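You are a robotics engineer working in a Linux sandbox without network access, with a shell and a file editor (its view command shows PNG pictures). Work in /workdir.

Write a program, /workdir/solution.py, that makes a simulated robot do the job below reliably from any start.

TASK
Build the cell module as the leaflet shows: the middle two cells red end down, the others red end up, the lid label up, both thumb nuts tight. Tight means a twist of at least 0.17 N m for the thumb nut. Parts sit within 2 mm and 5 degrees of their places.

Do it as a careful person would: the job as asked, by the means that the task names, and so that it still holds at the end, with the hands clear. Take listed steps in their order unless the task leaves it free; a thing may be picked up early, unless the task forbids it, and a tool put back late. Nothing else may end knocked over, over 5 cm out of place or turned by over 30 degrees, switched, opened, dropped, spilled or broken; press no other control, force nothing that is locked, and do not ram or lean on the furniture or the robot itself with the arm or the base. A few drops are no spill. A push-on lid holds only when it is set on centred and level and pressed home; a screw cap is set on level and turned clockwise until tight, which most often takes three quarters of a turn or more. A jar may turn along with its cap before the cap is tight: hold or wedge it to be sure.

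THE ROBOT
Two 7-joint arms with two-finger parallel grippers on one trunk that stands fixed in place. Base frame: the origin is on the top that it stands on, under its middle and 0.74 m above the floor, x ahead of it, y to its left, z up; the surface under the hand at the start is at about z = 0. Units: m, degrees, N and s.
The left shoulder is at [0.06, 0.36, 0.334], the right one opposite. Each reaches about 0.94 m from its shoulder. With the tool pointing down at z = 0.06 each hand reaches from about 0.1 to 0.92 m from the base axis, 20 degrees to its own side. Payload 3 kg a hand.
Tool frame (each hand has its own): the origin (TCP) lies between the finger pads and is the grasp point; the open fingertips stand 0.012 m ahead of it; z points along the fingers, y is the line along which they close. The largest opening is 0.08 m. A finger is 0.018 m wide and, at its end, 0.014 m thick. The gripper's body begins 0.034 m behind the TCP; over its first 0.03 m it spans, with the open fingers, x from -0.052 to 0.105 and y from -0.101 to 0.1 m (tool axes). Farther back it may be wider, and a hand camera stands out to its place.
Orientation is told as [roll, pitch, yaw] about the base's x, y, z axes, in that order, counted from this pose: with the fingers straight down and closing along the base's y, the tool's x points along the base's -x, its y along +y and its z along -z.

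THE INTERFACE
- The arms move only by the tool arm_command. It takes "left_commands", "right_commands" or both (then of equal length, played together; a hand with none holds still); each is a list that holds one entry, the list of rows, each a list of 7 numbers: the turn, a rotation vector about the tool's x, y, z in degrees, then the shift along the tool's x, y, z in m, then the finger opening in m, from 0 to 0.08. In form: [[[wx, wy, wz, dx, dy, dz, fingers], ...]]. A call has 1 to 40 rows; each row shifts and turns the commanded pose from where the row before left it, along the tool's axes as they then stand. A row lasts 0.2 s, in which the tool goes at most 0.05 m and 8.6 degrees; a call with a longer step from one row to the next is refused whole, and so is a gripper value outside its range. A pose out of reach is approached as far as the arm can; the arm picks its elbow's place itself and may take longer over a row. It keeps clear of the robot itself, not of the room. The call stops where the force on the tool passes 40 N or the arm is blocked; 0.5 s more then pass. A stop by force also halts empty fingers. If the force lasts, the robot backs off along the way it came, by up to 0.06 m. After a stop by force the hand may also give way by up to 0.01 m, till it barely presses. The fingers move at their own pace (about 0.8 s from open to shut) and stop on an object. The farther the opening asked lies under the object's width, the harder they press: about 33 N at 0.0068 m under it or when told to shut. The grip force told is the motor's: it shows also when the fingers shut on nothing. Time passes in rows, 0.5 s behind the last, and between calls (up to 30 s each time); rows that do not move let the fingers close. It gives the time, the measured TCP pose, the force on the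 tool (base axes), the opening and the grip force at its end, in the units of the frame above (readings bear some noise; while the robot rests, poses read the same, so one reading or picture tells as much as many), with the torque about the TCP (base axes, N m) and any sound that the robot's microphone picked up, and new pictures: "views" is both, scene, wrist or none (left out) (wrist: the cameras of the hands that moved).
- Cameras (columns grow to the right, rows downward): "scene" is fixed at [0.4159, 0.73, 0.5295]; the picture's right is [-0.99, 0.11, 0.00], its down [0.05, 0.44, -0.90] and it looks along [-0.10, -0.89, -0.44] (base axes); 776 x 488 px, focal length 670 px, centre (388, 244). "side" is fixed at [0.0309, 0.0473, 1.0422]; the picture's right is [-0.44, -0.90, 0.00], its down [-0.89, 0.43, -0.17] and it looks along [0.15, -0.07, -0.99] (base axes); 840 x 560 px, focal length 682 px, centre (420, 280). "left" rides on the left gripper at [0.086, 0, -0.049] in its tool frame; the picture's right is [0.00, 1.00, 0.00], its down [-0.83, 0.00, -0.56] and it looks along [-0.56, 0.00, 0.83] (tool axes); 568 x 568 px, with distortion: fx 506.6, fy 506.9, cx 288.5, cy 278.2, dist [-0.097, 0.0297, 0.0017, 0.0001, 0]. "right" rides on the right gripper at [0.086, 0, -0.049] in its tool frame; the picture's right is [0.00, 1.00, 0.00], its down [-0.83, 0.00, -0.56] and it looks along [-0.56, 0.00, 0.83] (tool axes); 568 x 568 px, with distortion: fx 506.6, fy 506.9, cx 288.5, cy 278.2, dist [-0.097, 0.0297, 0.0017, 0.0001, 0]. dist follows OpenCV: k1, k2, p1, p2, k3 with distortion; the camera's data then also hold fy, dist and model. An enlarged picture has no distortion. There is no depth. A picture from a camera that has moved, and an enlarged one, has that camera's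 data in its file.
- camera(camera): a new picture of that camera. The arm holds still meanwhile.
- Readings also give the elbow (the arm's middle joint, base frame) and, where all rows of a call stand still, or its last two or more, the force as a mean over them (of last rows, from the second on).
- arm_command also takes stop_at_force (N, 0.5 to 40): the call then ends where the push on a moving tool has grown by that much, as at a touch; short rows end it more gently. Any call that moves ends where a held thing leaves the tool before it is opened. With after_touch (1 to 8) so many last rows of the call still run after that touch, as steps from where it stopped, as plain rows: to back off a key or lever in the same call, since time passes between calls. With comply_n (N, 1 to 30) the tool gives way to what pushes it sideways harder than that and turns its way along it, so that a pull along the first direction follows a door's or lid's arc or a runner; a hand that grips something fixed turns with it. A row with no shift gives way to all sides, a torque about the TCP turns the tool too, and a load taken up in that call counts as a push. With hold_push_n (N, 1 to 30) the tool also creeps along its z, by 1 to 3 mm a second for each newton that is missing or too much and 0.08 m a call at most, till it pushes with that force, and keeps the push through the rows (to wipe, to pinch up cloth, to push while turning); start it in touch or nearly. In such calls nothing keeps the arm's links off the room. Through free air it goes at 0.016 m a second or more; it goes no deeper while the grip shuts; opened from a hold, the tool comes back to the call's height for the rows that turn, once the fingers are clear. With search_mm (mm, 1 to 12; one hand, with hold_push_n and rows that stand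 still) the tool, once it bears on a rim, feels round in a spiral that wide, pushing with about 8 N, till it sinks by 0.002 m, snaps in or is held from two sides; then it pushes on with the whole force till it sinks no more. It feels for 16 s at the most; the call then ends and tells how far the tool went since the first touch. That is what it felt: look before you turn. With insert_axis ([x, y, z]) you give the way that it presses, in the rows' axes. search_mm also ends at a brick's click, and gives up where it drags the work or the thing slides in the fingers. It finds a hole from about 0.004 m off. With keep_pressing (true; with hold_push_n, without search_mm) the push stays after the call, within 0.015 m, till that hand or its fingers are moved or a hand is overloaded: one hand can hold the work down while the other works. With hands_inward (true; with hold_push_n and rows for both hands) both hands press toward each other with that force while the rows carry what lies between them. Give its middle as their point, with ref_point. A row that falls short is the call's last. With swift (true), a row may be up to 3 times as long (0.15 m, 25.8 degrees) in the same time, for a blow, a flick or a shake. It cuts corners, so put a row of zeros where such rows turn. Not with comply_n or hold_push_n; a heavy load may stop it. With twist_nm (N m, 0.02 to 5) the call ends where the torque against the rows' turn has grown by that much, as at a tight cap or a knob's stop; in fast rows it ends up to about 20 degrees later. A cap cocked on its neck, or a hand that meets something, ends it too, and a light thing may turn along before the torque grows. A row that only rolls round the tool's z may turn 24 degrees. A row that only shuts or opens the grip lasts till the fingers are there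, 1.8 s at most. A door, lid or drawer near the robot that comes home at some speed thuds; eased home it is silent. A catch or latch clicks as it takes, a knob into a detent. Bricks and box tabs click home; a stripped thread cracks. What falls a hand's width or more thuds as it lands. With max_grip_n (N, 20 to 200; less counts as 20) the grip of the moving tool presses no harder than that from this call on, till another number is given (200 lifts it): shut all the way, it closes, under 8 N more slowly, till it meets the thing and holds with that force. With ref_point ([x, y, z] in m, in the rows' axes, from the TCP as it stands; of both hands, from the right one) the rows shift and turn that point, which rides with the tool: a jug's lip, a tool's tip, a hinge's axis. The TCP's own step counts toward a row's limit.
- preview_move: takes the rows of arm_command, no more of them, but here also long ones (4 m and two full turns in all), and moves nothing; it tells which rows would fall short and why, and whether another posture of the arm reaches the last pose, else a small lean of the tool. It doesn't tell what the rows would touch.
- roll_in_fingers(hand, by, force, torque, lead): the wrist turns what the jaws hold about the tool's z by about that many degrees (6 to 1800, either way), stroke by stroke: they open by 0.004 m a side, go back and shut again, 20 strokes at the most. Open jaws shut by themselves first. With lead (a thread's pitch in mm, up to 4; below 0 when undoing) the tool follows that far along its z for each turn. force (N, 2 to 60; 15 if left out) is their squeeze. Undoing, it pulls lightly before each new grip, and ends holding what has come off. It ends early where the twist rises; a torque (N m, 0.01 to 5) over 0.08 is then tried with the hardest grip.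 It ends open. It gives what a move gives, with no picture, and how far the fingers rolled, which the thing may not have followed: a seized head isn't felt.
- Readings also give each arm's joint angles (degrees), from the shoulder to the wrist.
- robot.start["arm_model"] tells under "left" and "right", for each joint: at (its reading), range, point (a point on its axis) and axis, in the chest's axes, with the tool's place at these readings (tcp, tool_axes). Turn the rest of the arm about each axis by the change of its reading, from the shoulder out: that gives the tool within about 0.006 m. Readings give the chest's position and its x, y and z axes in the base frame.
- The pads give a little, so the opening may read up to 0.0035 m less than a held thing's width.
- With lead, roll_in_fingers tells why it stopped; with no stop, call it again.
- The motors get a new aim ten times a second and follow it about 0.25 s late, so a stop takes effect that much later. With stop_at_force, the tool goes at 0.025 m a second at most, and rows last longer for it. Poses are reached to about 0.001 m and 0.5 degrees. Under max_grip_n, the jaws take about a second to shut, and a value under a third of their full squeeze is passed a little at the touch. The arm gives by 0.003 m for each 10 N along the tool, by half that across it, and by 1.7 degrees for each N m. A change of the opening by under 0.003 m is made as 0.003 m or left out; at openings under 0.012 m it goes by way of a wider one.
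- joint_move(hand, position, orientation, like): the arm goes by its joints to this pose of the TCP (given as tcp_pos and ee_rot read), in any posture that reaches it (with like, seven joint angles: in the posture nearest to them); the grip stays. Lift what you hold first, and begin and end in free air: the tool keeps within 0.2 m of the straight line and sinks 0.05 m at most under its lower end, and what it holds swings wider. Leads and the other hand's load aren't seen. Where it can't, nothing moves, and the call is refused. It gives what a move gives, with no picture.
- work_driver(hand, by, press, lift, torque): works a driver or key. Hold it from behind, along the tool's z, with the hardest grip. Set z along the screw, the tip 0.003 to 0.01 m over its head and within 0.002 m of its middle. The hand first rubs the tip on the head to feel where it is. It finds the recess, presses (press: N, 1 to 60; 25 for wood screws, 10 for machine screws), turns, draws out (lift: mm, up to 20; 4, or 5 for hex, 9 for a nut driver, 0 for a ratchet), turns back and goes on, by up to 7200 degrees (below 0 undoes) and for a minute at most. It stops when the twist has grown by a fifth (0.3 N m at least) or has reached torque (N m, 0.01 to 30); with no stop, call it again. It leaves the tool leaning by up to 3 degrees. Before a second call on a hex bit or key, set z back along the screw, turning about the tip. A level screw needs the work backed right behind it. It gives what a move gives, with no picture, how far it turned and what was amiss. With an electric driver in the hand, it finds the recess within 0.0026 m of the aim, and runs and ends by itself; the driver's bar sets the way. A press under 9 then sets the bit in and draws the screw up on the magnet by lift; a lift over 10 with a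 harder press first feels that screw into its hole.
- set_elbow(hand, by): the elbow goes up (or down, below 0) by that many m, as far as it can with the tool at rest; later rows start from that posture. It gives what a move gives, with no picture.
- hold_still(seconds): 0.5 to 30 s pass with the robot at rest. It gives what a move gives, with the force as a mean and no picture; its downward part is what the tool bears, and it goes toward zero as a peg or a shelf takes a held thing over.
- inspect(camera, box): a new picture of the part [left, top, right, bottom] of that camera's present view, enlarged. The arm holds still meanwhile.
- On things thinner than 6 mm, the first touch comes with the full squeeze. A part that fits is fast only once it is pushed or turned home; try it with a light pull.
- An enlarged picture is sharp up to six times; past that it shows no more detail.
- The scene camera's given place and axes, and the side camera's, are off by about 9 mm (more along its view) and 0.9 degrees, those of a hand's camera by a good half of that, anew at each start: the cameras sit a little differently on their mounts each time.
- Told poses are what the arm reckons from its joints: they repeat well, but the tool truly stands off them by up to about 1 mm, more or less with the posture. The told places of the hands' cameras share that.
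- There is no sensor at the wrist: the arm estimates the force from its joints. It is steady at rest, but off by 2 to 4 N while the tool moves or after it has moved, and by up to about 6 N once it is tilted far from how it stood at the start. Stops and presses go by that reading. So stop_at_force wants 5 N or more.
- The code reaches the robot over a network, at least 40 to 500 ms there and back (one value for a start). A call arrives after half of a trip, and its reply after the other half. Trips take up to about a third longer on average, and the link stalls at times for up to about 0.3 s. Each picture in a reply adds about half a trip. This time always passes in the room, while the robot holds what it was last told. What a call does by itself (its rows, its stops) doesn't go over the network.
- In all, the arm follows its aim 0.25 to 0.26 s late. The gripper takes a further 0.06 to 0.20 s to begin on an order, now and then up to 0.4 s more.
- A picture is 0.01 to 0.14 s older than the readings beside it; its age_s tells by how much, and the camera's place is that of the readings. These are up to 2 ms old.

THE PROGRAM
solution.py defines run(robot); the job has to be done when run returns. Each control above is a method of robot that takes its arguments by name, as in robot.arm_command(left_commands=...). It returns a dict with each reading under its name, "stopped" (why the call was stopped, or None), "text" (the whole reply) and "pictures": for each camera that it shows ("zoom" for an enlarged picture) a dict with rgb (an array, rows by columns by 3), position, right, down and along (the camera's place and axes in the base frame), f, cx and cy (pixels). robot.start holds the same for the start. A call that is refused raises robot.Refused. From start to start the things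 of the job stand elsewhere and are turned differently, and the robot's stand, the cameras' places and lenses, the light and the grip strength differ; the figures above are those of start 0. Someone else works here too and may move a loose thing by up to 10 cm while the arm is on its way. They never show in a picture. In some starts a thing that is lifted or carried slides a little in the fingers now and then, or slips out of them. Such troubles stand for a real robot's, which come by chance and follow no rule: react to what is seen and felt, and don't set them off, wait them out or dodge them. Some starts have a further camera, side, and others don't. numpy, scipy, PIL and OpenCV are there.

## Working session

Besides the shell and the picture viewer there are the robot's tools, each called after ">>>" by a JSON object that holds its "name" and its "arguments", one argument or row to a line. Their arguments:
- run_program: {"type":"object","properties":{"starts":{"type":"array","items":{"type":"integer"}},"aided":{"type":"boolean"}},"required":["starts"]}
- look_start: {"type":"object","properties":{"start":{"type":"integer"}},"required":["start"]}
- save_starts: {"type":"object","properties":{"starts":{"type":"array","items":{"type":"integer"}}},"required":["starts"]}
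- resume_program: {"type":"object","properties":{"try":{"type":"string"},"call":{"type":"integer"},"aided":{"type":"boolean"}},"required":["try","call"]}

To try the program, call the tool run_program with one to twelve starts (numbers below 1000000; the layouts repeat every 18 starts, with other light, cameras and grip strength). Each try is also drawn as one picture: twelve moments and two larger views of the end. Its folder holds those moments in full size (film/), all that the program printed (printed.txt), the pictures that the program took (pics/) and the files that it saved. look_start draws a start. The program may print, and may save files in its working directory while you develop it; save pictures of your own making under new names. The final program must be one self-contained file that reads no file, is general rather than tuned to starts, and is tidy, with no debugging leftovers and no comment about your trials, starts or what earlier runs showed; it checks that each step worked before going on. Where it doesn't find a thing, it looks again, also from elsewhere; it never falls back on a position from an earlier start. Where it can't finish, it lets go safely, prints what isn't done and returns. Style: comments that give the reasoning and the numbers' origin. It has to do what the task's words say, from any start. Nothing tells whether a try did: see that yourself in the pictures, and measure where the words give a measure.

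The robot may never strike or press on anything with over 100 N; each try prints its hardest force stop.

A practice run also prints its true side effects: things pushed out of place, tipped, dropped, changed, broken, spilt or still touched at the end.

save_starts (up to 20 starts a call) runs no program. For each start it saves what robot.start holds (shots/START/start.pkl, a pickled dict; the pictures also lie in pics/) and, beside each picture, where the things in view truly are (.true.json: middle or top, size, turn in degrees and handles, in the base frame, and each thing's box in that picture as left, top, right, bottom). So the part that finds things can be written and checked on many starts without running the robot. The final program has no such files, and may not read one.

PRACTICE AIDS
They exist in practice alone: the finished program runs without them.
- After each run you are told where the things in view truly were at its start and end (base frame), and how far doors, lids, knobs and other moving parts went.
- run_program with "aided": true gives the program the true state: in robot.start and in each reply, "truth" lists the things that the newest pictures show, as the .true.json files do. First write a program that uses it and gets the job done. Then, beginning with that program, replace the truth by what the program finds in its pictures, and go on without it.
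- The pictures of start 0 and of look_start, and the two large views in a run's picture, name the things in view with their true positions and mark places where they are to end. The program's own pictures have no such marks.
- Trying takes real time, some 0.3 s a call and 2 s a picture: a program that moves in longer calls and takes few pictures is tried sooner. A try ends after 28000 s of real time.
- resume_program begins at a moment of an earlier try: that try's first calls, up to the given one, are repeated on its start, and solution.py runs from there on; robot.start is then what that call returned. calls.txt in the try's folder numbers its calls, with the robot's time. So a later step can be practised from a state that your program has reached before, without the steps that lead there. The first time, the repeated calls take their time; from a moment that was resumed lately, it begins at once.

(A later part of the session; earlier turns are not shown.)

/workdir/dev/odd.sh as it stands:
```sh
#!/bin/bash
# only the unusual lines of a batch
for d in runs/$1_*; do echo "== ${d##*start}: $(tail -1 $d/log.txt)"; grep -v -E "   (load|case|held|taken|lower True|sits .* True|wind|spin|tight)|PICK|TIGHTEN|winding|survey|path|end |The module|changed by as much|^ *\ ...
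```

>>> {"name": "run_program", "arguments": {
  "starts": [55,63,61,67,68,70,72,73,74,75,78,80],
  "aided": true
}}

```text
start 55: the program ran to its end; ended at 1040 s after 608 calls; force stops 0; side effects: none; picture: runs/032_start55/film.png
truly, at the start (base frame, m): cell case middle [0.233, 0.019, 0.051], turned 60.0 degrees; battery cell middle [0.179, 0.401, 0.035], turned 109.0 degrees; battery cell middle [0.149, 0.227, 0.041], turned -91.0 degrees; battery cell middle [0.201, 0.276, 0.041], turned -91.0 degrees; battery cell middle [0.148, 0.177, 0.041], turned -91.0 degrees; battery cell middle [0.199, 0.226, 0.041], turned -91.0 degrees; battery cell middle [0.318, 0.165, 0.035], turned 133.0 degrees; contact plate middle [0.127, -0.189, 0.004], turned 92.0 degrees; module lid middle [0.266, -0.123, 0.006], turned -72.0 degrees; thumb nut middle [0.357, 0.102, 0.007], turned 99.0 degrees; thumb nut middle [0.391, 0.018, 0.007], turned 173.0 degrees; leaflet middle [0.558, 0.021, 0.133], turned -95.0 degrees
truly, at the end (base frame, m): cell case middle [0.224, 0.026, 0.051], turned 40.0 degrees; battery cell middle [0.251, 0.033, 0.039], turned 28.0 degrees; battery cell middle [0.236, 0.052, 0.039], turned -65.0 degrees; battery cell middle [0.216, 0.036, 0.039], turned -66.0 degrees; battery cell middle [0.232, 0.017, 0.039], turned -126.0 degrees; battery cell middle [0.197, 0.02, 0.039], turned 174.0 degrees; battery cell middle [0.213, 0.0, 0.039], turned 173.0 degrees; contact plate middle [0.225, 0.026, 0.078], turned 40.0 degrees; module lid middle [0.224, 0.026, 0.088], turned 40.0 degrees; thumb nut middle [0.187, -0.005, 0.1], turned -126.0 degrees; thumb nut middle [0.262, 0.058, 0.1], turned -69.0 degrees
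The module is built and both nuts are tight.

start 63: the program ran to its end; ended at 868 s after 562 calls; force stops 0; side effects: none; picture: runs/032_start63/film.png
truly, at the start (base frame, m): cell case middle [0.128, 0.085, 0.051], turned -72.0 degrees; battery cell middle [0.193, 0.19, 0.035], turned 10.0 degrees; battery cell middle [0.299, 0.169, 0.041], turned -96.0 degrees; battery cell middle [0.354, 0.213, 0.041], turned -96.0 degrees; battery cell middle [0.294, 0.119, 0.041], turned -96.0 degrees; battery cell middle [0.349, 0.163, 0.041], turned -96.0 degrees; battery cell middle [0.279, -0.033, 0.035], turned -176.0 degrees; contact plate middle [0.266, -0.187, 0.004], turned 101.0 degrees; module lid middle [0.384, -0.201, 0.006], turned -140.0 degrees; thumb nut middle [0.283, 0.015, 0.007], turned -69.0 degrees; thumb nut middle [0.4, -0.059, 0.007], turned 92.0 degrees; leaflet middle [0.596, -0.022, 0.133], turned -99.0 degrees
truly, at the end (base frame, m): cell case middle [0.125, 0.072, 0.051], turned -37.0 degrees; battery cell middle [0.098, 0.077, 0.039], turned -26.0 degrees; battery cell middle [0.138, 0.048, 0.039], turned -163.0 degrees; battery cell middle [0.133, 0.082, 0.039], turned -96.0 degrees; battery cell middle [0.118, 0.063, 0.039], turned -49.0 degrees; battery cell middle [0.113, 0.097, 0.039], turned -102.0 degrees; battery cell middle [0.153, 0.068, 0.039], turned -123.0 degrees; contact plate middle [0.124, 0.072, 0.078], turned 143.0 degrees; module lid middle [0.125, 0.072, 0.088], turned 143.0 degrees; thumb nut middle [0.086, 0.102, 0.1], turned -57.0 degrees; thumb nut middle [0.165, 0.043, 0.1], turned -172.0 degrees
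The module is built and both nuts are tight.

start 61: the program ran to its end; ended at 1075 s after 628 calls; force stops 0; side effects: none; picture: runs/032_start61/film.png
truly, at the start (base frame, m): cell case middle [0.185, -0.081, 0.051], turned -38.0 degrees; battery cell middle [0.098, 0.019, 0.035], turned -82.0 degrees; battery cell middle [0.287, 0.032, 0.041], turned -89.0 degrees; battery cell middle [0.336, 0.083, 0.041], turned -89.0 degrees; battery cell middle [0.288, -0.018, 0.041], turned -89.0 degrees; battery cell middle [0.337, 0.033, 0.041], turned -89.0 degrees; battery cell middle [0.331, -0.087, 0.035], turned -69.0 degrees; contact plate middle [0.163, -0.219, 0.004], turned -23.0 degrees; module lid middle [0.227, -0.378, 0.006], turned 105.0 degrees; thumb nut middle [0.281, -0.092, 0.007], turned 82.0 degrees; thumb nut middle [0.343, -0.152, 0.007], turned 108.0 degrees; leaflet middle [0.559, -0.225, 0.133], turned -83.0 degrees; cell block middle [0.312, 0.033, 0.012], turned -89.0 degrees
truly, at the end (base frame, m): cell case middle [0.186, -0.081, 0.051], turned -47.0 degrees; battery cell middle [0.194, -0.108, 0.039], turned -128.0 degrees; battery cell middle [0.178, -0.054, 0.039], turned -31.0 degrees; battery cell middle [0.195, -0.073, 0.039], turned -1.0 degrees; battery cell middle [0.177, -0.09, 0.039], turned -92.0 degrees; battery cell middle [0.16, -0.071, 0.039], turned -90.0 degrees; battery cell middle [0.212, -0.091, 0.039], turned -71.0 degrees; contact plate middle [0.186, -0.081, 0.078], turned -47.0 degrees; module lid middle [0.185, -0.081, 0.088], turned 133.0 degrees; thumb nut middle [0.22, -0.117, 0.1], turned 71.0 degrees; thumb nut middle [0.153, -0.045, 0.1], turned -8.0 degrees
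The module is built and both nuts are tight.

start 67: the program ran to its end; ended at 832 s after 476 calls; force stops 0; side effects: none; picture: runs/032_start67/film.png
truly, at the start (base frame, m): cell case middle [0.222, -0.132, 0.051], turned -78.0 degrees; battery cell middle [0.116, 0.168, 0.035], turned -179.0 degrees; battery cell middle [0.304, 0.19, 0.041], turned -89.0 degrees; battery cell middle [0.353, 0.241, 0.041], turned -89.0 degrees; battery cell middle [0.305, 0.14, 0.041], turned -89.0 degrees; battery cell middle [0.354, 0.191, 0.041], turned -89.0 degrees; battery cell middle [0.429, 0.07, 0.035], turned 151.0 degrees; contact plate middle [0.186, 0.042, 0.004], turned -48.0 degrees; module lid middle [0.32, -0.068, 0.006], turned -100.0 degrees; thumb nut middle [0.4, -0.011, 0.007], turned -85.0 degrees; thumb nut middle [0.41, -0.139, 0.007], turned 59.0 degrees; leaflet middle [0.571, -0.086, 0.133], turned -93.0 degrees; cell block middle [0.329, 0.191, 0.012], turned -89.0 degrees
truly, at the end (base frame, m): cell case middle [0.222, -0.132, 0.051], turned -81.0 degrees; battery cell middle [0.214, -0.159, 0.039], turned -65.0 degrees; battery cell middle [0.205, -0.11, 0.039], turned 152.0 degrees; battery cell middle [0.21, -0.134, 0.039], turned 178.0 degrees; battery cell middle [0.234, -0.13, 0.039], turned -139.0 degrees; battery cell middle [0.238, -0.155, 0.039], turned 146.0 degrees; battery cell middle [0.23, -0.106, 0.039], turned 70.0 degrees; contact plate middle [0.222, -0.132, 0.078], turned -80.0 degrees; module lid middle [0.222, -0.132, 0.088], turned -80.0 degrees; thumb nut middle [0.23, -0.181, 0.1], turned -163.0 degrees; thumb nut middle [0.214, -0.084, 0.1], turned 26.0 degrees
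The module is built and both nuts are tight.

start 68: the program ran to its end; ended at 810 s after 478 calls; force stops 0; side effects: none; picture: runs/032_start68/film.png
truly, at the start (base frame, m): cell case middle [0.221, -0.041, 0.051], turned -25.0 degrees; battery cell middle [0.118, 0.224, 0.035], turned 122.0 degrees; battery cell middle [0.307, 0.155, 0.041], turned -87.0 degrees; battery cell middle [0.355, 0.207, 0.041], turned -87.0 degrees; battery cell middle [0.309, 0.105, 0.041], turned -87.0 degrees; battery cell middle [0.357, 0.157, 0.041], turned -87.0 degrees; battery cell middle [0.415, 0.053, 0.035], turned -82.0 degrees; contact plate middle [0.196, -0.209, 0.004], turned 103.0 degrees; module lid middle [0.406, -0.232, 0.006], turned -54.0 degrees; thumb nut middle [0.396, -0.035, 0.007], turned 147.0 degrees; thumb nut middle [0.424, -0.104, 0.007], turned -7.0 degrees; leaflet middle [0.582, 0.107, 0.133], turned -87.0 degrees; cell block middle [0.332, 0.156, 0.012], turned -87.0 degrees
truly, at the end (base frame, m): cell case middle [0.22, -0.04, 0.051], turned -27.0 degrees; battery cell middle [0.248, -0.04, 0.039], turned 168.0 degrees; battery cell middle [0.203, -0.018, 0.039], turned -129.0 degrees; battery cell middle [0.215, -0.051, 0.039], turned -115.0 degrees; battery cell middle [0.226, -0.029, 0.039], turned -84.0 degrees; battery cell middle [0.193, -0.04, 0.039], turned -159.0 degrees; battery cell middle [0.237, -0.063, 0.039], turned -139.0 degrees; contact plate middle [0.22, -0.04, 0.078], turned 153.0 degrees; module lid middle [0.22, -0.04, 0.088], turned -27.0 degrees; thumb nut middle [0.177, -0.018, 0.1], turned -89.0 degrees; thumb nut middle [0.264, -0.063, 0.1], turned -21.0 degrees
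The module is built and both nuts are tight.

start 70: the program ran to its end; ended at 810 s after 521 calls; force stops 0; side effects: none; picture: runs/032_start70/film.png
truly, at the start (base frame, m): cell case middle [0.127, 0.056, 0.051], turned 80.0 degrees; battery cell middle [0.389, 0.294, 0.035], turned -13.0 degrees; battery cell middle [0.31, 0.162, 0.041], turned -90.0 degrees; battery cell middle [0.361, 0.212, 0.041], turned -90.0 degrees; battery cell middle [0.31, 0.112, 0.041], turned -90.0 degrees; battery cell middle [0.36, 0.162, 0.041], turned -90.0 degrees; battery cell middle [0.448, -0.03, 0.035], turned -118.0 degrees; contact plate middle [0.148, -0.089, 0.004], turned 137.0 degrees; module lid middle [0.37, -0.178, 0.006], turned -14.0 degrees; thumb nut middle [0.35, -0.071, 0.007], turned -6.0 degrees; thumb nut middle [0.362, 0.029, 0.007], turned -78.0 degrees; leaflet middle [0.591, -0.017, 0.133], turned -91.0 degrees; cell block middle [0.335, 0.162, 0.012], turned -90.0 degrees
truly, at the end (base frame, m): cell case middle [0.113, 0.063, 0.051], turned 62.0 degrees; battery cell middle [0.114, 0.091, 0.039], turned -57.0 degrees; battery cell middle [0.09, 0.047, 0.039], turned -88.0 degrees; battery cell middle [0.125, 0.057, 0.039], turned -88.0 degrees; battery cell middle [0.102, 0.069, 0.039], turned -178.0 degrees; battery cell middle [0.113, 0.035, 0.039], turned -59.0 degrees; battery cell middle [0.136, 0.079, 0.039], turned -11.0 degrees; contact plate middle [0.114, 0.063, 0.078], turned -118.0 degrees; module lid middle [0.113, 0.063, 0.088], turned 62.0 degrees; thumb nut middle [0.136, 0.106, 0.1], turned -78.0 degrees; thumb nut middle [0.09, 0.02, 0.1], turned -96.0 degrees
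The module is built and both nuts are tight.

start 72: the program ran to its end; ended at 1056 s after 584 calls; force stops 0; side effects: none; picture: runs/032_start72/film.png
truly, at the start (base frame, m): cell case middle [0.132, -0.04, 0.051], turned 8.0 degrees; battery cell middle [0.066, 0.198, 0.035], turned 142.0 degrees; battery cell middle [0.206, 0.134, 0.041], turned -79.0 degrees; battery cell middle [0.245, 0.192, 0.041], turned -79.0 degrees; battery cell middle [0.215, 0.084, 0.041], turned -79.0 degrees; battery cell middle [0.255, 0.143, 0.041], turned -79.0 degrees; battery cell middle [0.256, -0.024, 0.035], turned 134.0 degrees; contact plate middle [0.136, -0.18, 0.004], turned -8.0 degrees; module lid middle [0.259, -0.279, 0.006], turned -173.0 degrees; thumb nut middle [0.301, -0.192, 0.007], turned -126.0 degrees; thumb nut middle [0.328, -0.05, 0.007], turned -87.0 degrees; leaflet middle [0.546, -0.005, 0.133], turned -99.0 degrees; cell block middle [0.23, 0.138, 0.012], turned -79.0 degrees
truly, at the end (base frame, m): cell case middle [0.24, -0.086, 0.051], turned -37.0 degrees; battery cell middle [0.268, -0.091, 0.039], turned -150.0 degrees; battery cell middle [0.228, -0.061, 0.039], turned -131.0 degrees; battery cell middle [0.248, -0.075, 0.039], turned -102.0 degrees; battery cell middle [0.233, -0.096, 0.039], turned -87.0 degrees; battery cell middle [0.252, -0.111, 0.039], turned -131.0 degrees; battery cell middle [0.213, -0.081, 0.039], turned 112.0 degrees; contact plate middle [0.24, -0.086, 0.078], turned -37.0 degrees; module lid middle [0.24, -0.086, 0.088], turned 143.0 degrees; thumb nut middle [0.201, -0.056, 0.1], turned -149.0 degrees; thumb nut middle [0.279, -0.115, 0.1], turned -40.0 degrees
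The module is built and both nuts are tight.

start 73: the program ran to its end; ended at 902 s after 567 calls; force stops 0; side effects: none; picture: runs/032_start73/film.png
truly, at the start (base frame, m): cell case middle [0.233, 0.02, 0.051], turned 60.0 degrees; battery cell middle [0.179, 0.402, 0.035], turned 109.0 degrees; battery cell middle [0.149, 0.227, 0.041], turned -91.0 degrees; battery cell middle [0.201, 0.276, 0.041], turned -91.0 degrees; battery cell middle [0.148, 0.177, 0.041], turned -91.0 degrees; battery cell middle [0.199, 0.226, 0.041], turned -91.0 degrees; battery cell middle [0.318, 0.165, 0.035], turned 133.0 degrees; contact plate middle [0.127, -0.189, 0.004], turned 92.0 degrees; module lid middle [0.266, -0.123, 0.006], turned -72.0 degrees; thumb nut middle [0.357, 0.102, 0.007], turned 99.0 degrees; thumb nut middle [0.391, 0.018, 0.007], turned 173.0 degrees; leaflet middle [0.558, 0.022, 0.133], turned -95.0 degrees
truly, at the end (base frame, m): cell case middle [0.229, 0.022, 0.051], turned 46.0 degrees; battery cell middle [0.238, 0.049, 0.039], turned -117.0 degrees; battery cell middle [0.203, 0.013, 0.039], turned 0.0 degrees; battery cell middle [0.22, 0.031, 0.039], turned -106.0 degrees; battery cell middle [0.238, 0.013, 0.039], turned -128.0 degrees; battery cell middle [0.256, 0.031, 0.039], turned -46.0 degrees; battery cell middle [0.22, -0.005, 0.039], turned 133.0 degrees; contact plate middle [0.229, 0.021, 0.078], turned 46.0 degrees; module lid middle [0.229, 0.022, 0.088], turned 46.0 degrees; thumb nut middle [0.263, 0.057, 0.1], turned -88.0 degrees; thumb nut middle [0.195, -0.013, 0.1], turned -59.0 degrees
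The module is built and both nuts are tight.

start 74: the program ran to its end; ended at 855 s after 521 calls; force stops 0; side effects: none; picture: runs/032_start74/film.png
truly, at the start (base frame, m): cell case middle [0.141, 0.173, 0.051], turned 55.0 degrees; battery cell middle [0.409, 0.198, 0.035], turned -104.0 degrees; battery cell middle [0.268, 0.124, 0.041], turned -86.0 degrees; battery cell middle [0.314, 0.177, 0.041], turned -86.0 degrees; battery cell middle [0.271, 0.074, 0.041], turned -86.0 degrees; battery cell middle [0.318, 0.128, 0.041], turned -86.0 degrees; battery cell middle [0.4, 0.151, 0.035], turned 102.0 degrees; contact plate middle [0.271, -0.112, 0.004], turned 123.0 degrees; module lid middle [0.327, -0.264, 0.006], turned 162.0 degrees; thumb nut middle [0.363, -0.041, 0.007], turned 61.0 degrees; thumb nut middle [0.369, -0.142, 0.007], turned -118.0 degrees; leaflet middle [0.588, -0.049, 0.133], turned -101.0 degrees
truly, at the end (base frame, m): cell case middle [0.167, 0.131, 0.051], turned 77.0 degrees; battery cell middle [0.16, 0.158, 0.039], turned -118.0 degrees; battery cell middle [0.173, 0.105, 0.039], turned 155.0 degrees; battery cell middle [0.154, 0.134, 0.039], turned -145.0 degrees; battery cell middle [0.179, 0.129, 0.039], turned -85.0 degrees; battery cell middle [0.148, 0.11, 0.039], turned -160.0 degrees; battery cell middle [0.185, 0.153, 0.039], turned 59.0 degrees; contact plate middle [0.167, 0.132, 0.078], turned 76.0 degrees; module lid middle [0.167, 0.132, 0.088], turned 77.0 degrees; thumb nut middle [0.155, 0.084, 0.1], turned -159.0 degrees; thumb nut middle [0.178, 0.179, 0.1], turned -131.0 degrees
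The module is built and both nuts are tight.

start 75: the program ran to its end; ended at 797 s after 480 calls; force stops 0; side effects: none; picture: runs/032_start75/film.png
truly, at the start (base frame, m): cell case middle [0.285, -0.055, 0.051], turned -91.0 degrees; battery cell middle [0.308, 0.225, 0.041], turned -97.0 degrees; battery cell middle [0.364, 0.269, 0.041], turned -97.0 degrees; battery cell middle [0.302, 0.176, 0.041], turned -97.0 degrees; battery cell middle [0.358, 0.219, 0.041], turned -97.0 degrees; battery cell middle [0.437, 0.116, 0.035], turned 167.0 degrees; contact plate middle [0.21, -0.252, 0.004], turned 65.0 degrees; module lid middle [0.358, -0.243, 0.006], turned 76.0 degrees; thumb nut middle [0.279, 0.093, 0.007], turned -135.0 degrees; thumb nut middle [0.429, 0.012, 0.007], turned 61.0 degrees; leaflet middle [0.59, -0.085, 0.133], turned -89.0 degrees; cell block middle [0.333, 0.222, 0.012], turned -97.0 degrees
truly, at the end (base frame, m): cell case middle [0.286, -0.053, 0.051], turned -93.0 degrees; battery cell middle [0.275, -0.028, 0.039], turned -104.0 degrees; battery cell middle [0.298, -0.079, 0.039], turned -114.0 degrees; battery cell middle [0.299, -0.054, 0.039], turned -146.0 degrees; battery cell middle [0.274, -0.052, 0.039], turned -115.0 degrees; battery cell middle [0.272, -0.077, 0.039], turned 141.0 degrees; battery cell middle [0.3, -0.028, 0.039], turned 74.0 degrees; contact plate middle [0.286, -0.053, 0.078], turned 88.0 degrees; module lid middle [0.286, -0.053, 0.088], turned 87.0 degrees; thumb nut middle [0.289, -0.004, 0.1], turned -46.0 degrees; thumb nut middle [0.284, -0.102, 0.1], turned -20.0 degrees
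The module is built and both nuts are tight.

start 78: the program ran to its end; ended at 1085 s after 555 calls; force stops 0; side effects: none; picture: runs/032_start78/film.png
truly, at the start (base frame, m): cell case middle [0.245, 0.082, 0.051], turned -86.0 degrees; battery cell middle [0.033, 0.161, 0.035], turned 161.0 degrees; battery cell middle [0.228, 0.259, 0.041], turned -92.0 degrees; battery cell middle [0.28, 0.307, 0.041], turned -92.0 degrees; battery cell middle [0.227, 0.209, 0.041], turned -92.0 degrees; battery cell middle [0.278, 0.257, 0.041], turned -92.0 degrees; battery cell middle [0.329, 0.057, 0.035], turned -39.0 degrees; contact plate middle [0.117, -0.201, 0.004], turned 147.0 degrees; module lid middle [0.297, -0.116, 0.006], turned -131.0 degrees; thumb nut middle [0.316, 0.131, 0.007], turned -9.0 degrees; thumb nut middle [0.387, -0.013, 0.007], turned 101.0 degrees; leaflet middle [0.519, -0.081, 0.133], turned -89.0 degrees; cell block middle [0.253, 0.258, 0.012], turned -92.0 degrees
truly, at the end (base frame, m): cell case middle [0.242, 0.082, 0.051], turned -100.0 degrees; battery cell middle [0.25, 0.056, 0.039], turned 106.0 degrees; battery cell middle [0.259, 0.105, 0.039], turned -147.0 degrees; battery cell middle [0.254, 0.08, 0.039], turned -146.0 degrees; battery cell middle [0.23, 0.085, 0.039], turned -102.0 degrees; battery cell middle [0.225, 0.06, 0.039], turned -146.0 degrees; battery cell middle [0.234, 0.109, 0.039], turned -169.0 degrees; contact plate middle [0.242, 0.082, 0.078], turned 80.0 degrees; module lid middle [0.241, 0.083, 0.088], turned -100.0 degrees; thumb nut middle [0.234, 0.034, 0.1], turned -71.0 degrees; thumb nut middle [0.25, 0.131, 0.1], turned -94.0 degrees
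The module is built and both nuts are tight.

start 80: the program ran to its end; ended at 1061 s after 534 calls; force stops 0; side effects: none; picture: runs/032_start80/film.png
truly, at the start (base frame, m): cell case middle [0.269, -0.01, 0.051], turned 0.0 degrees; battery cell middle [0.185, 0.287, 0.035], turned -9.0 degrees; battery cell middle [0.285, 0.199, 0.041], turned -100.0 degrees; battery cell middle [0.343, 0.24, 0.041], turned -100.0 degrees; battery cell middle [0.277, 0.15, 0.041], turned -100.0 degrees; battery cell middle [0.335, 0.19, 0.041], turned -100.0 degrees; battery cell middle [0.468, 0.131, 0.035], turned 45.0 degrees; contact plate middle [0.127, -0.213, 0.004], turned -33.0 degrees; module lid middle [0.285, -0.169, 0.006], turned -157.0 degrees; thumb nut middle [0.304, 0.077, 0.007], turned 98.0 degrees; thumb nut middle [0.399, -0.023, 0.007], turned -148.0 degrees; leaflet middle [0.61, 0.048, 0.133], turned -90.0 degrees; cell block middle [0.31, 0.195, 0.012], turned -100.0 degrees
truly, at the end (base frame, m): cell case middle [0.27, 0.001, 0.051], turned -14.0 degrees; battery cell middle [0.298, 0.007, 0.039], turned -38.0 degrees; battery cell middle [0.242, -0.005, 0.039], turned -144.0 degrees; battery cell middle [0.267, -0.011, 0.039], turned -130.0 degrees; battery cell middle [0.273, 0.013, 0.039], turned 110.0 degrees; battery cell middle [0.248, 0.019, 0.039], turned -129.0 degrees; battery cell middle [0.291, -0.017, 0.039], turned -15.0 degrees; contact plate middle [0.269, 0.0, 0.078], turned 166.0 degrees; module lid middle [0.27, 0.001, 0.088], turned 166.0 degrees; thumb nut middle [0.317, -0.011, 0.1], turned 163.0 degrees; thumb nut middle [0.222, 0.013, 0.1], turned -28.0 degrees
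The module is built and both nuts are tight.
```

```bash
cd /workdir; dev/odd.sh 032 150; grep -h taken runs/032*/log.txt | awk '{printf "%s/%s/%s ",$3,$4,$5}'
```

```text
== 55: [1040|134] end 78
cell 2: no free way was found
right  (right hand): the held thing left the tool; the commanded pose [69, -6, 3, -134, 2, 122, -102] [72, -8, -4, -149, -2, 132, -140]
cell 4:  (right hand): the held thing left the tool
[308|82] DROP cell tool (202.0,88.5,272.7) from (149.7,226.9,40.9) now (205.0,105.0,11.0) t90
[323|85]   sits cell 4 False [0 0 0 0 0 0] #31
cell 4: the part is not in its seat
[445|95]   lower False dz 11.2 [-0.3, 1.0, 2.7]
[454|95]   lower False dz 11.3 [0.4, -0.3, 3.5]
[470|96]   lower False dz 10.9 [0.2, 0.1, 3.2]
[478|97]   lower False dz 11.3 [-0.1, 0.4, 2.3]
[487|97]   lower False dz 8.8 [0.3, 0.0, -0.9]
[495|98]   lower False dz 11.3 [0.7, 0.8, 2.2]
[504|98]   lower False dz 11.1 [0.5, -0.1, 2.9]
cell 6: cell 6 does not go in
[508|101] SET_DOWN (321.7,-15.5,57.5) right yaw -75 lean 80 q[37, 7, -9, -154, 100, 103, 64] #48
== 61: [1075|102] end 76
[390|68] DRAG plate (270.0,-230.0) 157 -> 157
[459|76] DRAG lid (320.0,-370.0) 106 -> 106
[792|91] DRAG nutU (300.0,-110.0) -0 -> -0
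== 63: [868|94] end 68
the plate: the plate is not in the fingers
[372|61] DROP plate tool (263.6,-172.1,14.3) from (265.6,-187.1,-0.4) now (261.0,-90.0,4.0) t0
nut 2: nut 2 is not between the fingers
nut 2: the case is not where it was
== 67: [832|102] end 58
== 68: [810|86] end 58
== 70: [810|80] end 61
nut 2: the nut is not in the fingers
[621|71] DROP nut tool (349.7,-70.6,14.5) from (349.6,-70.5,0.0) now (277.0,-33.0,7.0) t0 (118.0,9.0,100.0) t0
== 72: [1056|152] end 74
[120|40] DRAG case (230.0,-100.0) 8 -> -22
left a move was refused: it found no way there; nothing moved [-10, -27, 1, -109, -6, 114, 114] [45, -20, 0, -35, 0, 90, 45]
[434|87] DRAG case (250.0,-70.0) -20 -> -80
[485|103] DRAG case (250.0,-70.0) -22 -> -82
[535|120] DRAG case (240.0,-80.0) -32 -> -62
[828|143] DRAG nutU (330.0,-40.0) 0 -> 0
[858|145] DRAG nutU (330.0,-40.0) -0 -> -0
== 73: [902|85] end 67
left a move was refused: it found no way there; nothing moved [-1, -30, 0, -100, 0, 70, 44] [17, -15, 0, -165, 2, 90, 46]
the lid: the lid is not in the fingers
[432|64] DROP lid tool (266.0,-123.1,14.1) from (265.9,-122.9,-0.3) now (169.0,-142.0,6.0) t0
left  (left hand): the held thing left the tool; the commanded pose  [-52, -10, 4, -156, 1, 146, 128] [-60, -1, -9, -155, 0, 153, -38]
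nut 1:  (left hand): the held thing left the tool
[495|68] DROP nut tool (321.9,58.9,181.5) from (356.8,102.5,-0.0) now (316.0,60.0,7.0) t0 (391.0,18.0,7.0) t0
[666|75] DRAG nutU (340.0,80.0) -0 -> -0
nut 2: the fingers met something on the way to the nut
[683|77] DRAG nutU (340.0,80.0) -0 -> -0
nut 2: the fingers met something on the way to the nut
[700|78] DRAG nutU (340.0,80.0) -0 -> -0
== 74: [855|98] end 63
[127|43] DRAG case (160.0,130.0) 55 -> 85
the lid: the lid is not in the fingers
[457|80] DROP lid tool (327.0,-264.0,14.1) from (327.1,-264.2,-0.4) now (273.0,-347.0,6.0) t0
== 75: [797|78] end 58
== 78: [1085|115] end 66
the plate: a closer look shows too little room for the hand
[453|83] PUSH plate (117.4,-201.9,-0.4) left yaw -123 lean -10 q[-63, 25, -15, -118, -2, 150, 94] (-75.3,49.3)
[832|105] DRAG nutU (430.0,270.0) -0 -> -0
== 80: [1060|105] end 64
[419|67] PUSH plate (127.4,-212.7,-0.1) left yaw -123 lean -10 q[-63, 27, -14, -115, -2, 148, 94] (-75.6,48.8)
left a move was refused: it found no way there; nothing moved [-16, 53, -78, -130, 65, 121, -58] [-30, 3, -26, -149, 3, 152, 166]
[775|93] DRAG nutU (370.0,60.0) -0 -> -0
0.39/0.41/1.7 0.54/0.46/0.9 0.41/0.39/0.3 0.34/0.26/0.2 0.73/0.49/-80.6 0.54/0.39/-0.6 0.39/0.37/-0.3 0.56/0.50/0.5 0.55/0.46/0.4 0.57/0.25/0.2 0.44/0.39/-0.5 0.60/0.50/-0.3 0.42/0.43/0.0 0.63/0.59/-0.0 0.53/0.51/-0.4 0.55/0.56/-0.4 0.43/0.47/-0.0 0.57/0.41/-0.3 0.35/0.32/0.4 0.71/0.61/-0.5 0.46/0.45/-0.4 0.32/0.50/-0.2 0.37/0.32/-0.4 0.55/0.45/-0.1 0.48/0.52/0.1 0.45/0.53/-0.1 0.43/0.38/-0.3 
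```

```bash
cd /workdir; ls; ls bak; wc -l src/*; cp -r src bak/src_032; cat dev/build.sh; cat dev/x_log.py; cat dev/odd.sh
```

```text
__pycache__
bak
dev
pics
runs
shots
solution.py
src
start0
tools_layout.py
v
sol_013.py
src_010
src_012
src_015
src_016b
src_025_helper
src_028
src_029
    91 src/p0_head.py
   310 src/p1_arm.py
   224 src/p2_parts.py
   240 src/p3_vision.py
   239 src/p4_scene.py
   120 src/p5_rig.py
   355 src/p6_plan.py
   724 src/p7_job.py
  2303 total
#!/bin/bash
cd /workdir; cat src/p*.py "$@" > solution.py; python3 -m py_compile solution.py && wc -l solution.py


import pickle, time, traceback, functools
_run = run
def run(robot):
    global print
    import builtins; LOGF=open('log.txt','w')
    def print(*a,**k):
        builtins.print(*a,file=LOGF,flush=True)
        if str(a[0]).startswith(('Giving','Not done','The module','CRASH')): builtins.print(*a)
    D = []; t0 = time.process_time(); last = {}
    KINDS={'cell case':'case','battery cell':'cell','thumb nut':'nut','contact plate':'plate','module lid':'lid','cell block':'block'}
    def nm(t): return t.kind.name+('' if not t.kind.is_round else 'U' if t.frame[2,2]>.9 else 'D' if t.frame[2,2]<-.9 else 'L')
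    def mm(v): return '('+','.join('%.1f'%(x*1e3) for x in v)+')'
    def log(job,*a): print('[%.0f|%.0f]'%(job.rig.now['clock'],time.process_time()-t0),*a,flush=True)
    def err(t):
        T=[x for x in last.get('truth') or [] if KINDS.get(x['name'])==t.kind.name]
        if not T: return ''
        c=apply(t.frame,(t.kind if t.kind.name!='case' else CASE).corners).mean(0); x=min(T,key=lambda x:np.linalg.norm(c-x['centre']))
        return ' err'+mm(c-x['centre'])+' tilt %s'%x.get('tilt')+('' if t.kind.is_round else ' dyaw %.1f'%((heading(t.frame)/DEG-x['yaw']+90)%180-90))
    def picture(self,hand):
        self.rest(); r=self.robot.camera(camera=hand); last['truth']=r.get('truth'); p=r['pictures'][hand]
        D.append(dict(h=hand,pic={**p,'rgb':cv2.imencode('.png',p['rgb'])[1]},tool=self.tool(hand),opening=self.width(hand),truth=r.get('truth'),clock=self.now['clock'],q={h:self.joints(h) for h in HANDS},tag='pan' if len(D)<10 else ''))
        return p
    Rig.picture=picture
    def wrap(cls,name,before=None,after=None):
        f=getattr(cls,name)
        def g(self,*a,**k):
            if before: before(self,*a,**k)
            r=f(self,*a,**k)
            if after: after(self,r,*a,**k)
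            return r
        setattr(cls,name,g)
    def snap_state(j,hand):
        last['job']=j
        last['state']=dict(things=[(t.kind.name,t.frame.copy(),t.error,t.trust) for t in j.scene.things],load=j.load and (j.load.kind.name,j.load.frame.copy()),filled=len(j.filled),fix={h:j.lenses[h].fix.copy() for h in HANDS},nb=len(j.scene.kinds[0].bodies))
    wrap(Job,'snap',snap_state,lambda j,r,hand:D[-1].update(last['state']))
    def inv_(j): return ' '.join(sorted('%s(%.0f,%.0f)'%(nm(t),*t.place[:2]*1e3) for t in j.scene.things))
    def st(s):
        w=s.work; return '%s yaw %.0f lean %.0f%s q%s'%(s.hand,(heading(w)/DEG)%360-180,np.arcsin(np.clip(w[2,0],-1,1))/DEG,'' if np.allclose(s.park,PARKS[0]) or s.park.ndim>1 else ' CANDLE',np.round(s.q/DEG).astype(int).tolist())
    wrap(Job,'survey',None,lambda j,r:log(j,'survey',j.hands,inv_(j),[mm(j.lenses[h].fix[:3]) for h in HANDS]))
    wrap(Job,'take',lambda j,t,s:log(j,'PICK',nm(t),mm(t.place),st(s),'hold',mm(t.seen_from(s.work).place),'#%d'%len(D)),lambda j,r,t,s:VERB and log(j,'  held w',j.rig.width(j.busy),j.rig.now[j.busy+'_grip_force']))
    ct=Job.check_taken
    def ct2(j):
        try: ct(j)
        finally: log(j,'  taken %.2f %.2f %.1f'%(j.taken[0],j.taken[1],j.taken[2]*1e3),'#%d'%(len(D)-1))
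    Job.check_taken=ct2
    wrap(Job,'drag',lambda j,t,s,w:log(j,'DRAG',nm(t),mm(w[-1][:2,3]),'%.0f -> %.0f'%(heading(t.frame)/DEG,heading(w[-1])/DEG)))
    wrap(Job,'push',lambda j,t,s,w:log(j,'PUSH',nm(t),mm(t.place),st(s),mm(w[:2,3])))
    wrap(Job,'set_down',lambda j,s:s and log(j,'SET_DOWN',mm(s.work[:3,3]),st(s),'#%d'%len(D)))
    def ld(j,r,v):
        F=j.load.frame; z=F[:3,2]*np.sign(F[2,2]+1e-9)
        if VERB: log(j,'  load',mm(F[:3,3]),'tilt %.1f'%(np.arctan2(z[0],z[2])/DEG),'sup %.2f'%j.load.trust,err(r),'#%d'%(len(D)-1))
    wrap(Job,'see_load',None,ld)
    wrap(Job,'see_case',None,lambda j,r,v,h:VERB and log(j,'  case',mm(r.place[:2]),'%.1f'%(heading(r.frame)/DEG),err(r)))
    wrap(Job,'lower',None,lambda j,r,h,t,w:(VERB or not r) and log(j,'  lower',r,'dz %.1f'%((j.rig.tool(h)[2,3]-t[2,3])*1e3),j.rig.now[h+'_ft_force']))
    wrap(Job,'sits',None,lambda j,r,s:log(j,'  sits',s.name,r,np.round(np.array(getattr(j,'note',0))*100).astype(int),'#%d'%(len(D)-1)))
    wrap(Job,'observe',None,lambda j,r,p,*a:VERB>1 and log(j,'  observe',mm(p),r is not None,inv_(j)))
    wrap(Job,'tighten',lambda j,s:log(j,'TIGHTEN',s.name,'case %.1f'%(heading(j.case().frame)/DEG)),lambda j,r,s:r and log(j,'  tight','grip %.0f'%j.strength,'sum %.0f'%(s.turned/DEG),rel(j)))
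    def rel(j):
        if 'truth' not in j.rig.robot.start: return ''
        r=j.rig.robot.camera(camera=j.busy); T=r.get('truth') or []; c=[t for t in T if t['name']=='cell case' or t['name']=='module lid']
        return 'case %s rel %s'%(c and (c[0]['yaw'],c[0]['centre'][:2]),[(round(t['centre'][2]*1e3,1),(c[0]['yaw']-t['yaw'])%180) for t in T if c and t['name']=='thumb nut' and t['centre'][2]>.09])
    last['rel']=rel
    TZ=[]
    wrap(Job,'wind',lambda *a:TZ.clear(),lambda j,r,h,seat,start,a,press=0,force=0:log(j,'  wind p%.2f g%.0f slide %.1f'%(press,j.strength,j.slide*1e3),'sum %.0f'%(seat.turned/DEG),rel(j) if REL and press else ''))
    wrap(Rig,'play',None,lambda r,res,h,*a,**k:TZ.append(r.now[h+'_torque'][2]))
    wrap(Job,'longest_stroke',None,lambda j,r,s,t:r<s.sweep and log(j,'  stroke %.0f of %.0f'%(r/DEG,s.sweep/DEG)))
    wrap(Job,'follow_spin',None,lambda j,r,h,s:log(j,'  spin %.1f'%(r/DEG)))
    wrap(Chooser,'winding',None,lambda c,s,*a:s and print('      winding',st(s),'sweep %.0f'%(s.sweep/DEG)))
    def tr(name): return ' '.join('%s t%s'%(mm(x['centre']),x.get('tilt')) for x in last.get('truth') or [] if KINDS.get(x['name'])==name and (x.get('tilt') or 0)%180>2 or name!='cell' and KINDS.get(x['name'])==name)
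    def rec(j):
        if j.load and abs(j.rig.width(j.busy)-j.load.kind.width)>.004:
            r=j.rig.robot.camera(camera='scene'); last['truth']=r.get('truth'); log(j,'DROP',j.load.kind.name,'tool',mm(j.rig.tool(j.busy)[:3,3]),'from',mm(j.origin[:3,3]),'now',tr(j.load.kind.name))
    wrap(Job,'recover',lambda j:(j.rig.rest(),rec(j)))
    def snd(r,res,*a,**k):
        x=[l for l in r.now['text'].split('\n') if not l.startswith(('left','right','chest','clock','head','stops so far'))]
        if x or res: print('     ',str(x or res)[:110])
    wrap(Rig,'play',None,snd)
    sw=Rig.swing
    def swing(r,h,path):
        if len(path)>3: print('      path',h,len(path))
        try: sw(r,h,path)
        except Setback as e: print('     ',h,str(e)[:90],np.round(r.joints(h)/DEG).astype(int).tolist(),np.round(path[-1]/DEG).astype(int).tolist()); raise
    Rig.swing=swing
    try: _run(robot)
    except Exception: print('CRASH',traceback.format_exc()[-300:]); print(traceback.format_exc())
    if 'job' in last: log(last['job'],'end',len(D))
    pickle.dump(D,open('data.pkl','wb'))
VERB=1
REL=1
#!/bin/bash
# only the unusual lines of a batch
for d in runs/$1_*; do echo "== ${d##*start}: $(tail -1 $d/log.txt)"; grep -v -E "   (load|case|held|taken|lower True|sits .* True|wind|spin|tight)|PICK|TIGHTEN|winding|survey|path|end |The module|changed by as much|^ *\['stopped in row|^ +it fell" $d/log.txt | sed 's/; the commanded pose is now the measured one//; s/; trying again//; s/a move was stopped: stopped//' | cut -c1-${2:-130} | uniq -c | sed 's/^ *1 //; s/^ *//'; done
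```

```bash
cd /workdir; ls runs | tail -14; grep -H taken runs/032*/log.txt | awk '{print}' | sort -k6 | head -150 | cut -c1-150 | tail -30
```

```text
031_start69
031_start71
032_start55
032_start61
032_start63
032_start67
032_start68
032_start70
032_start72
032_start73
032_start74
032_start75
032_start78
032_start80
runs/032_start61/log.txt:[412|69]   taken 0.34 0.26 0.2 #37
runs/032_start67/log.txt:[429|73]   taken 0.57 0.25 0.2 #37
runs/032_start68/log.txt:[390|68]   taken 0.60 0.50 -0.3 #37
runs/032_start70/log.txt:[384|62]   taken 0.63 0.59 -0.0 #37
runs/032_start73/log.txt:[384|61]   taken 0.57 0.41 -0.3 #37
runs/032_start75/log.txt:[384|57]   taken 0.32 0.50 -0.2 #37
runs/032_start55/log.txt:[427|94]   taken 0.39 0.41 1.7 #39
runs/032_start80/log.txt:[483|69]   taken 0.45 0.53 -0.1 #39
runs/032_start61/log.txt:[440|70]   taken 0.73 0.49 -80.6 #40
runs/032_start63/log.txt:[401|64]   taken 0.56 0.50 0.5 #40
runs/032_start74/log.txt:[420|78]   taken 0.71 0.61 -0.5 #40
runs/032_start78/log.txt:[520|87]   taken 0.55 0.45 -0.1 #40
runs/032_start67/log.txt:[463|76]   taken 0.44 0.39 -0.5 #41
runs/032_start68/log.txt:[429|71]   taken 0.42 0.43 0.0 #41
runs/032_start70/log.txt:[425|65]   taken 0.53 0.51 -0.4 #41
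runs/032_start75/log.txt:[423|60]   taken 0.37 0.32 -0.4 #41
runs/032_start73/log.txt:[452|65]   taken 0.35 0.32 0.4 #43
runs/032_start80/log.txt:[535|73]   taken 0.43 0.38 -0.3 #43
runs/032_start61/log.txt:[488|77]   taken 0.54 0.39 -0.6 #44
runs/032_start63/log.txt:[436|67]   taken 0.55 0.46 0.4 #44
runs/032_start78/log.txt:[568|91]   taken 0.48 0.52 0.1 #44
runs/032_start74/log.txt:[486|81]   taken 0.46 0.45 -0.4 #46
runs/032_start61/log.txt:[522|78]   taken 0.39 0.37 -0.3 #47
runs/032_start72/log.txt:[600|126]   taken 0.55 0.56 -0.4 #49
runs/032_start72/log.txt:[635|129]   taken 0.43 0.47 -0.0 #53
runs/032_start55/log.txt:[590|107]   taken 0.54 0.46 0.9 #54
runs/032_start55/log.txt:[638|110]   taken 0.41 0.39 0.3 #58
```

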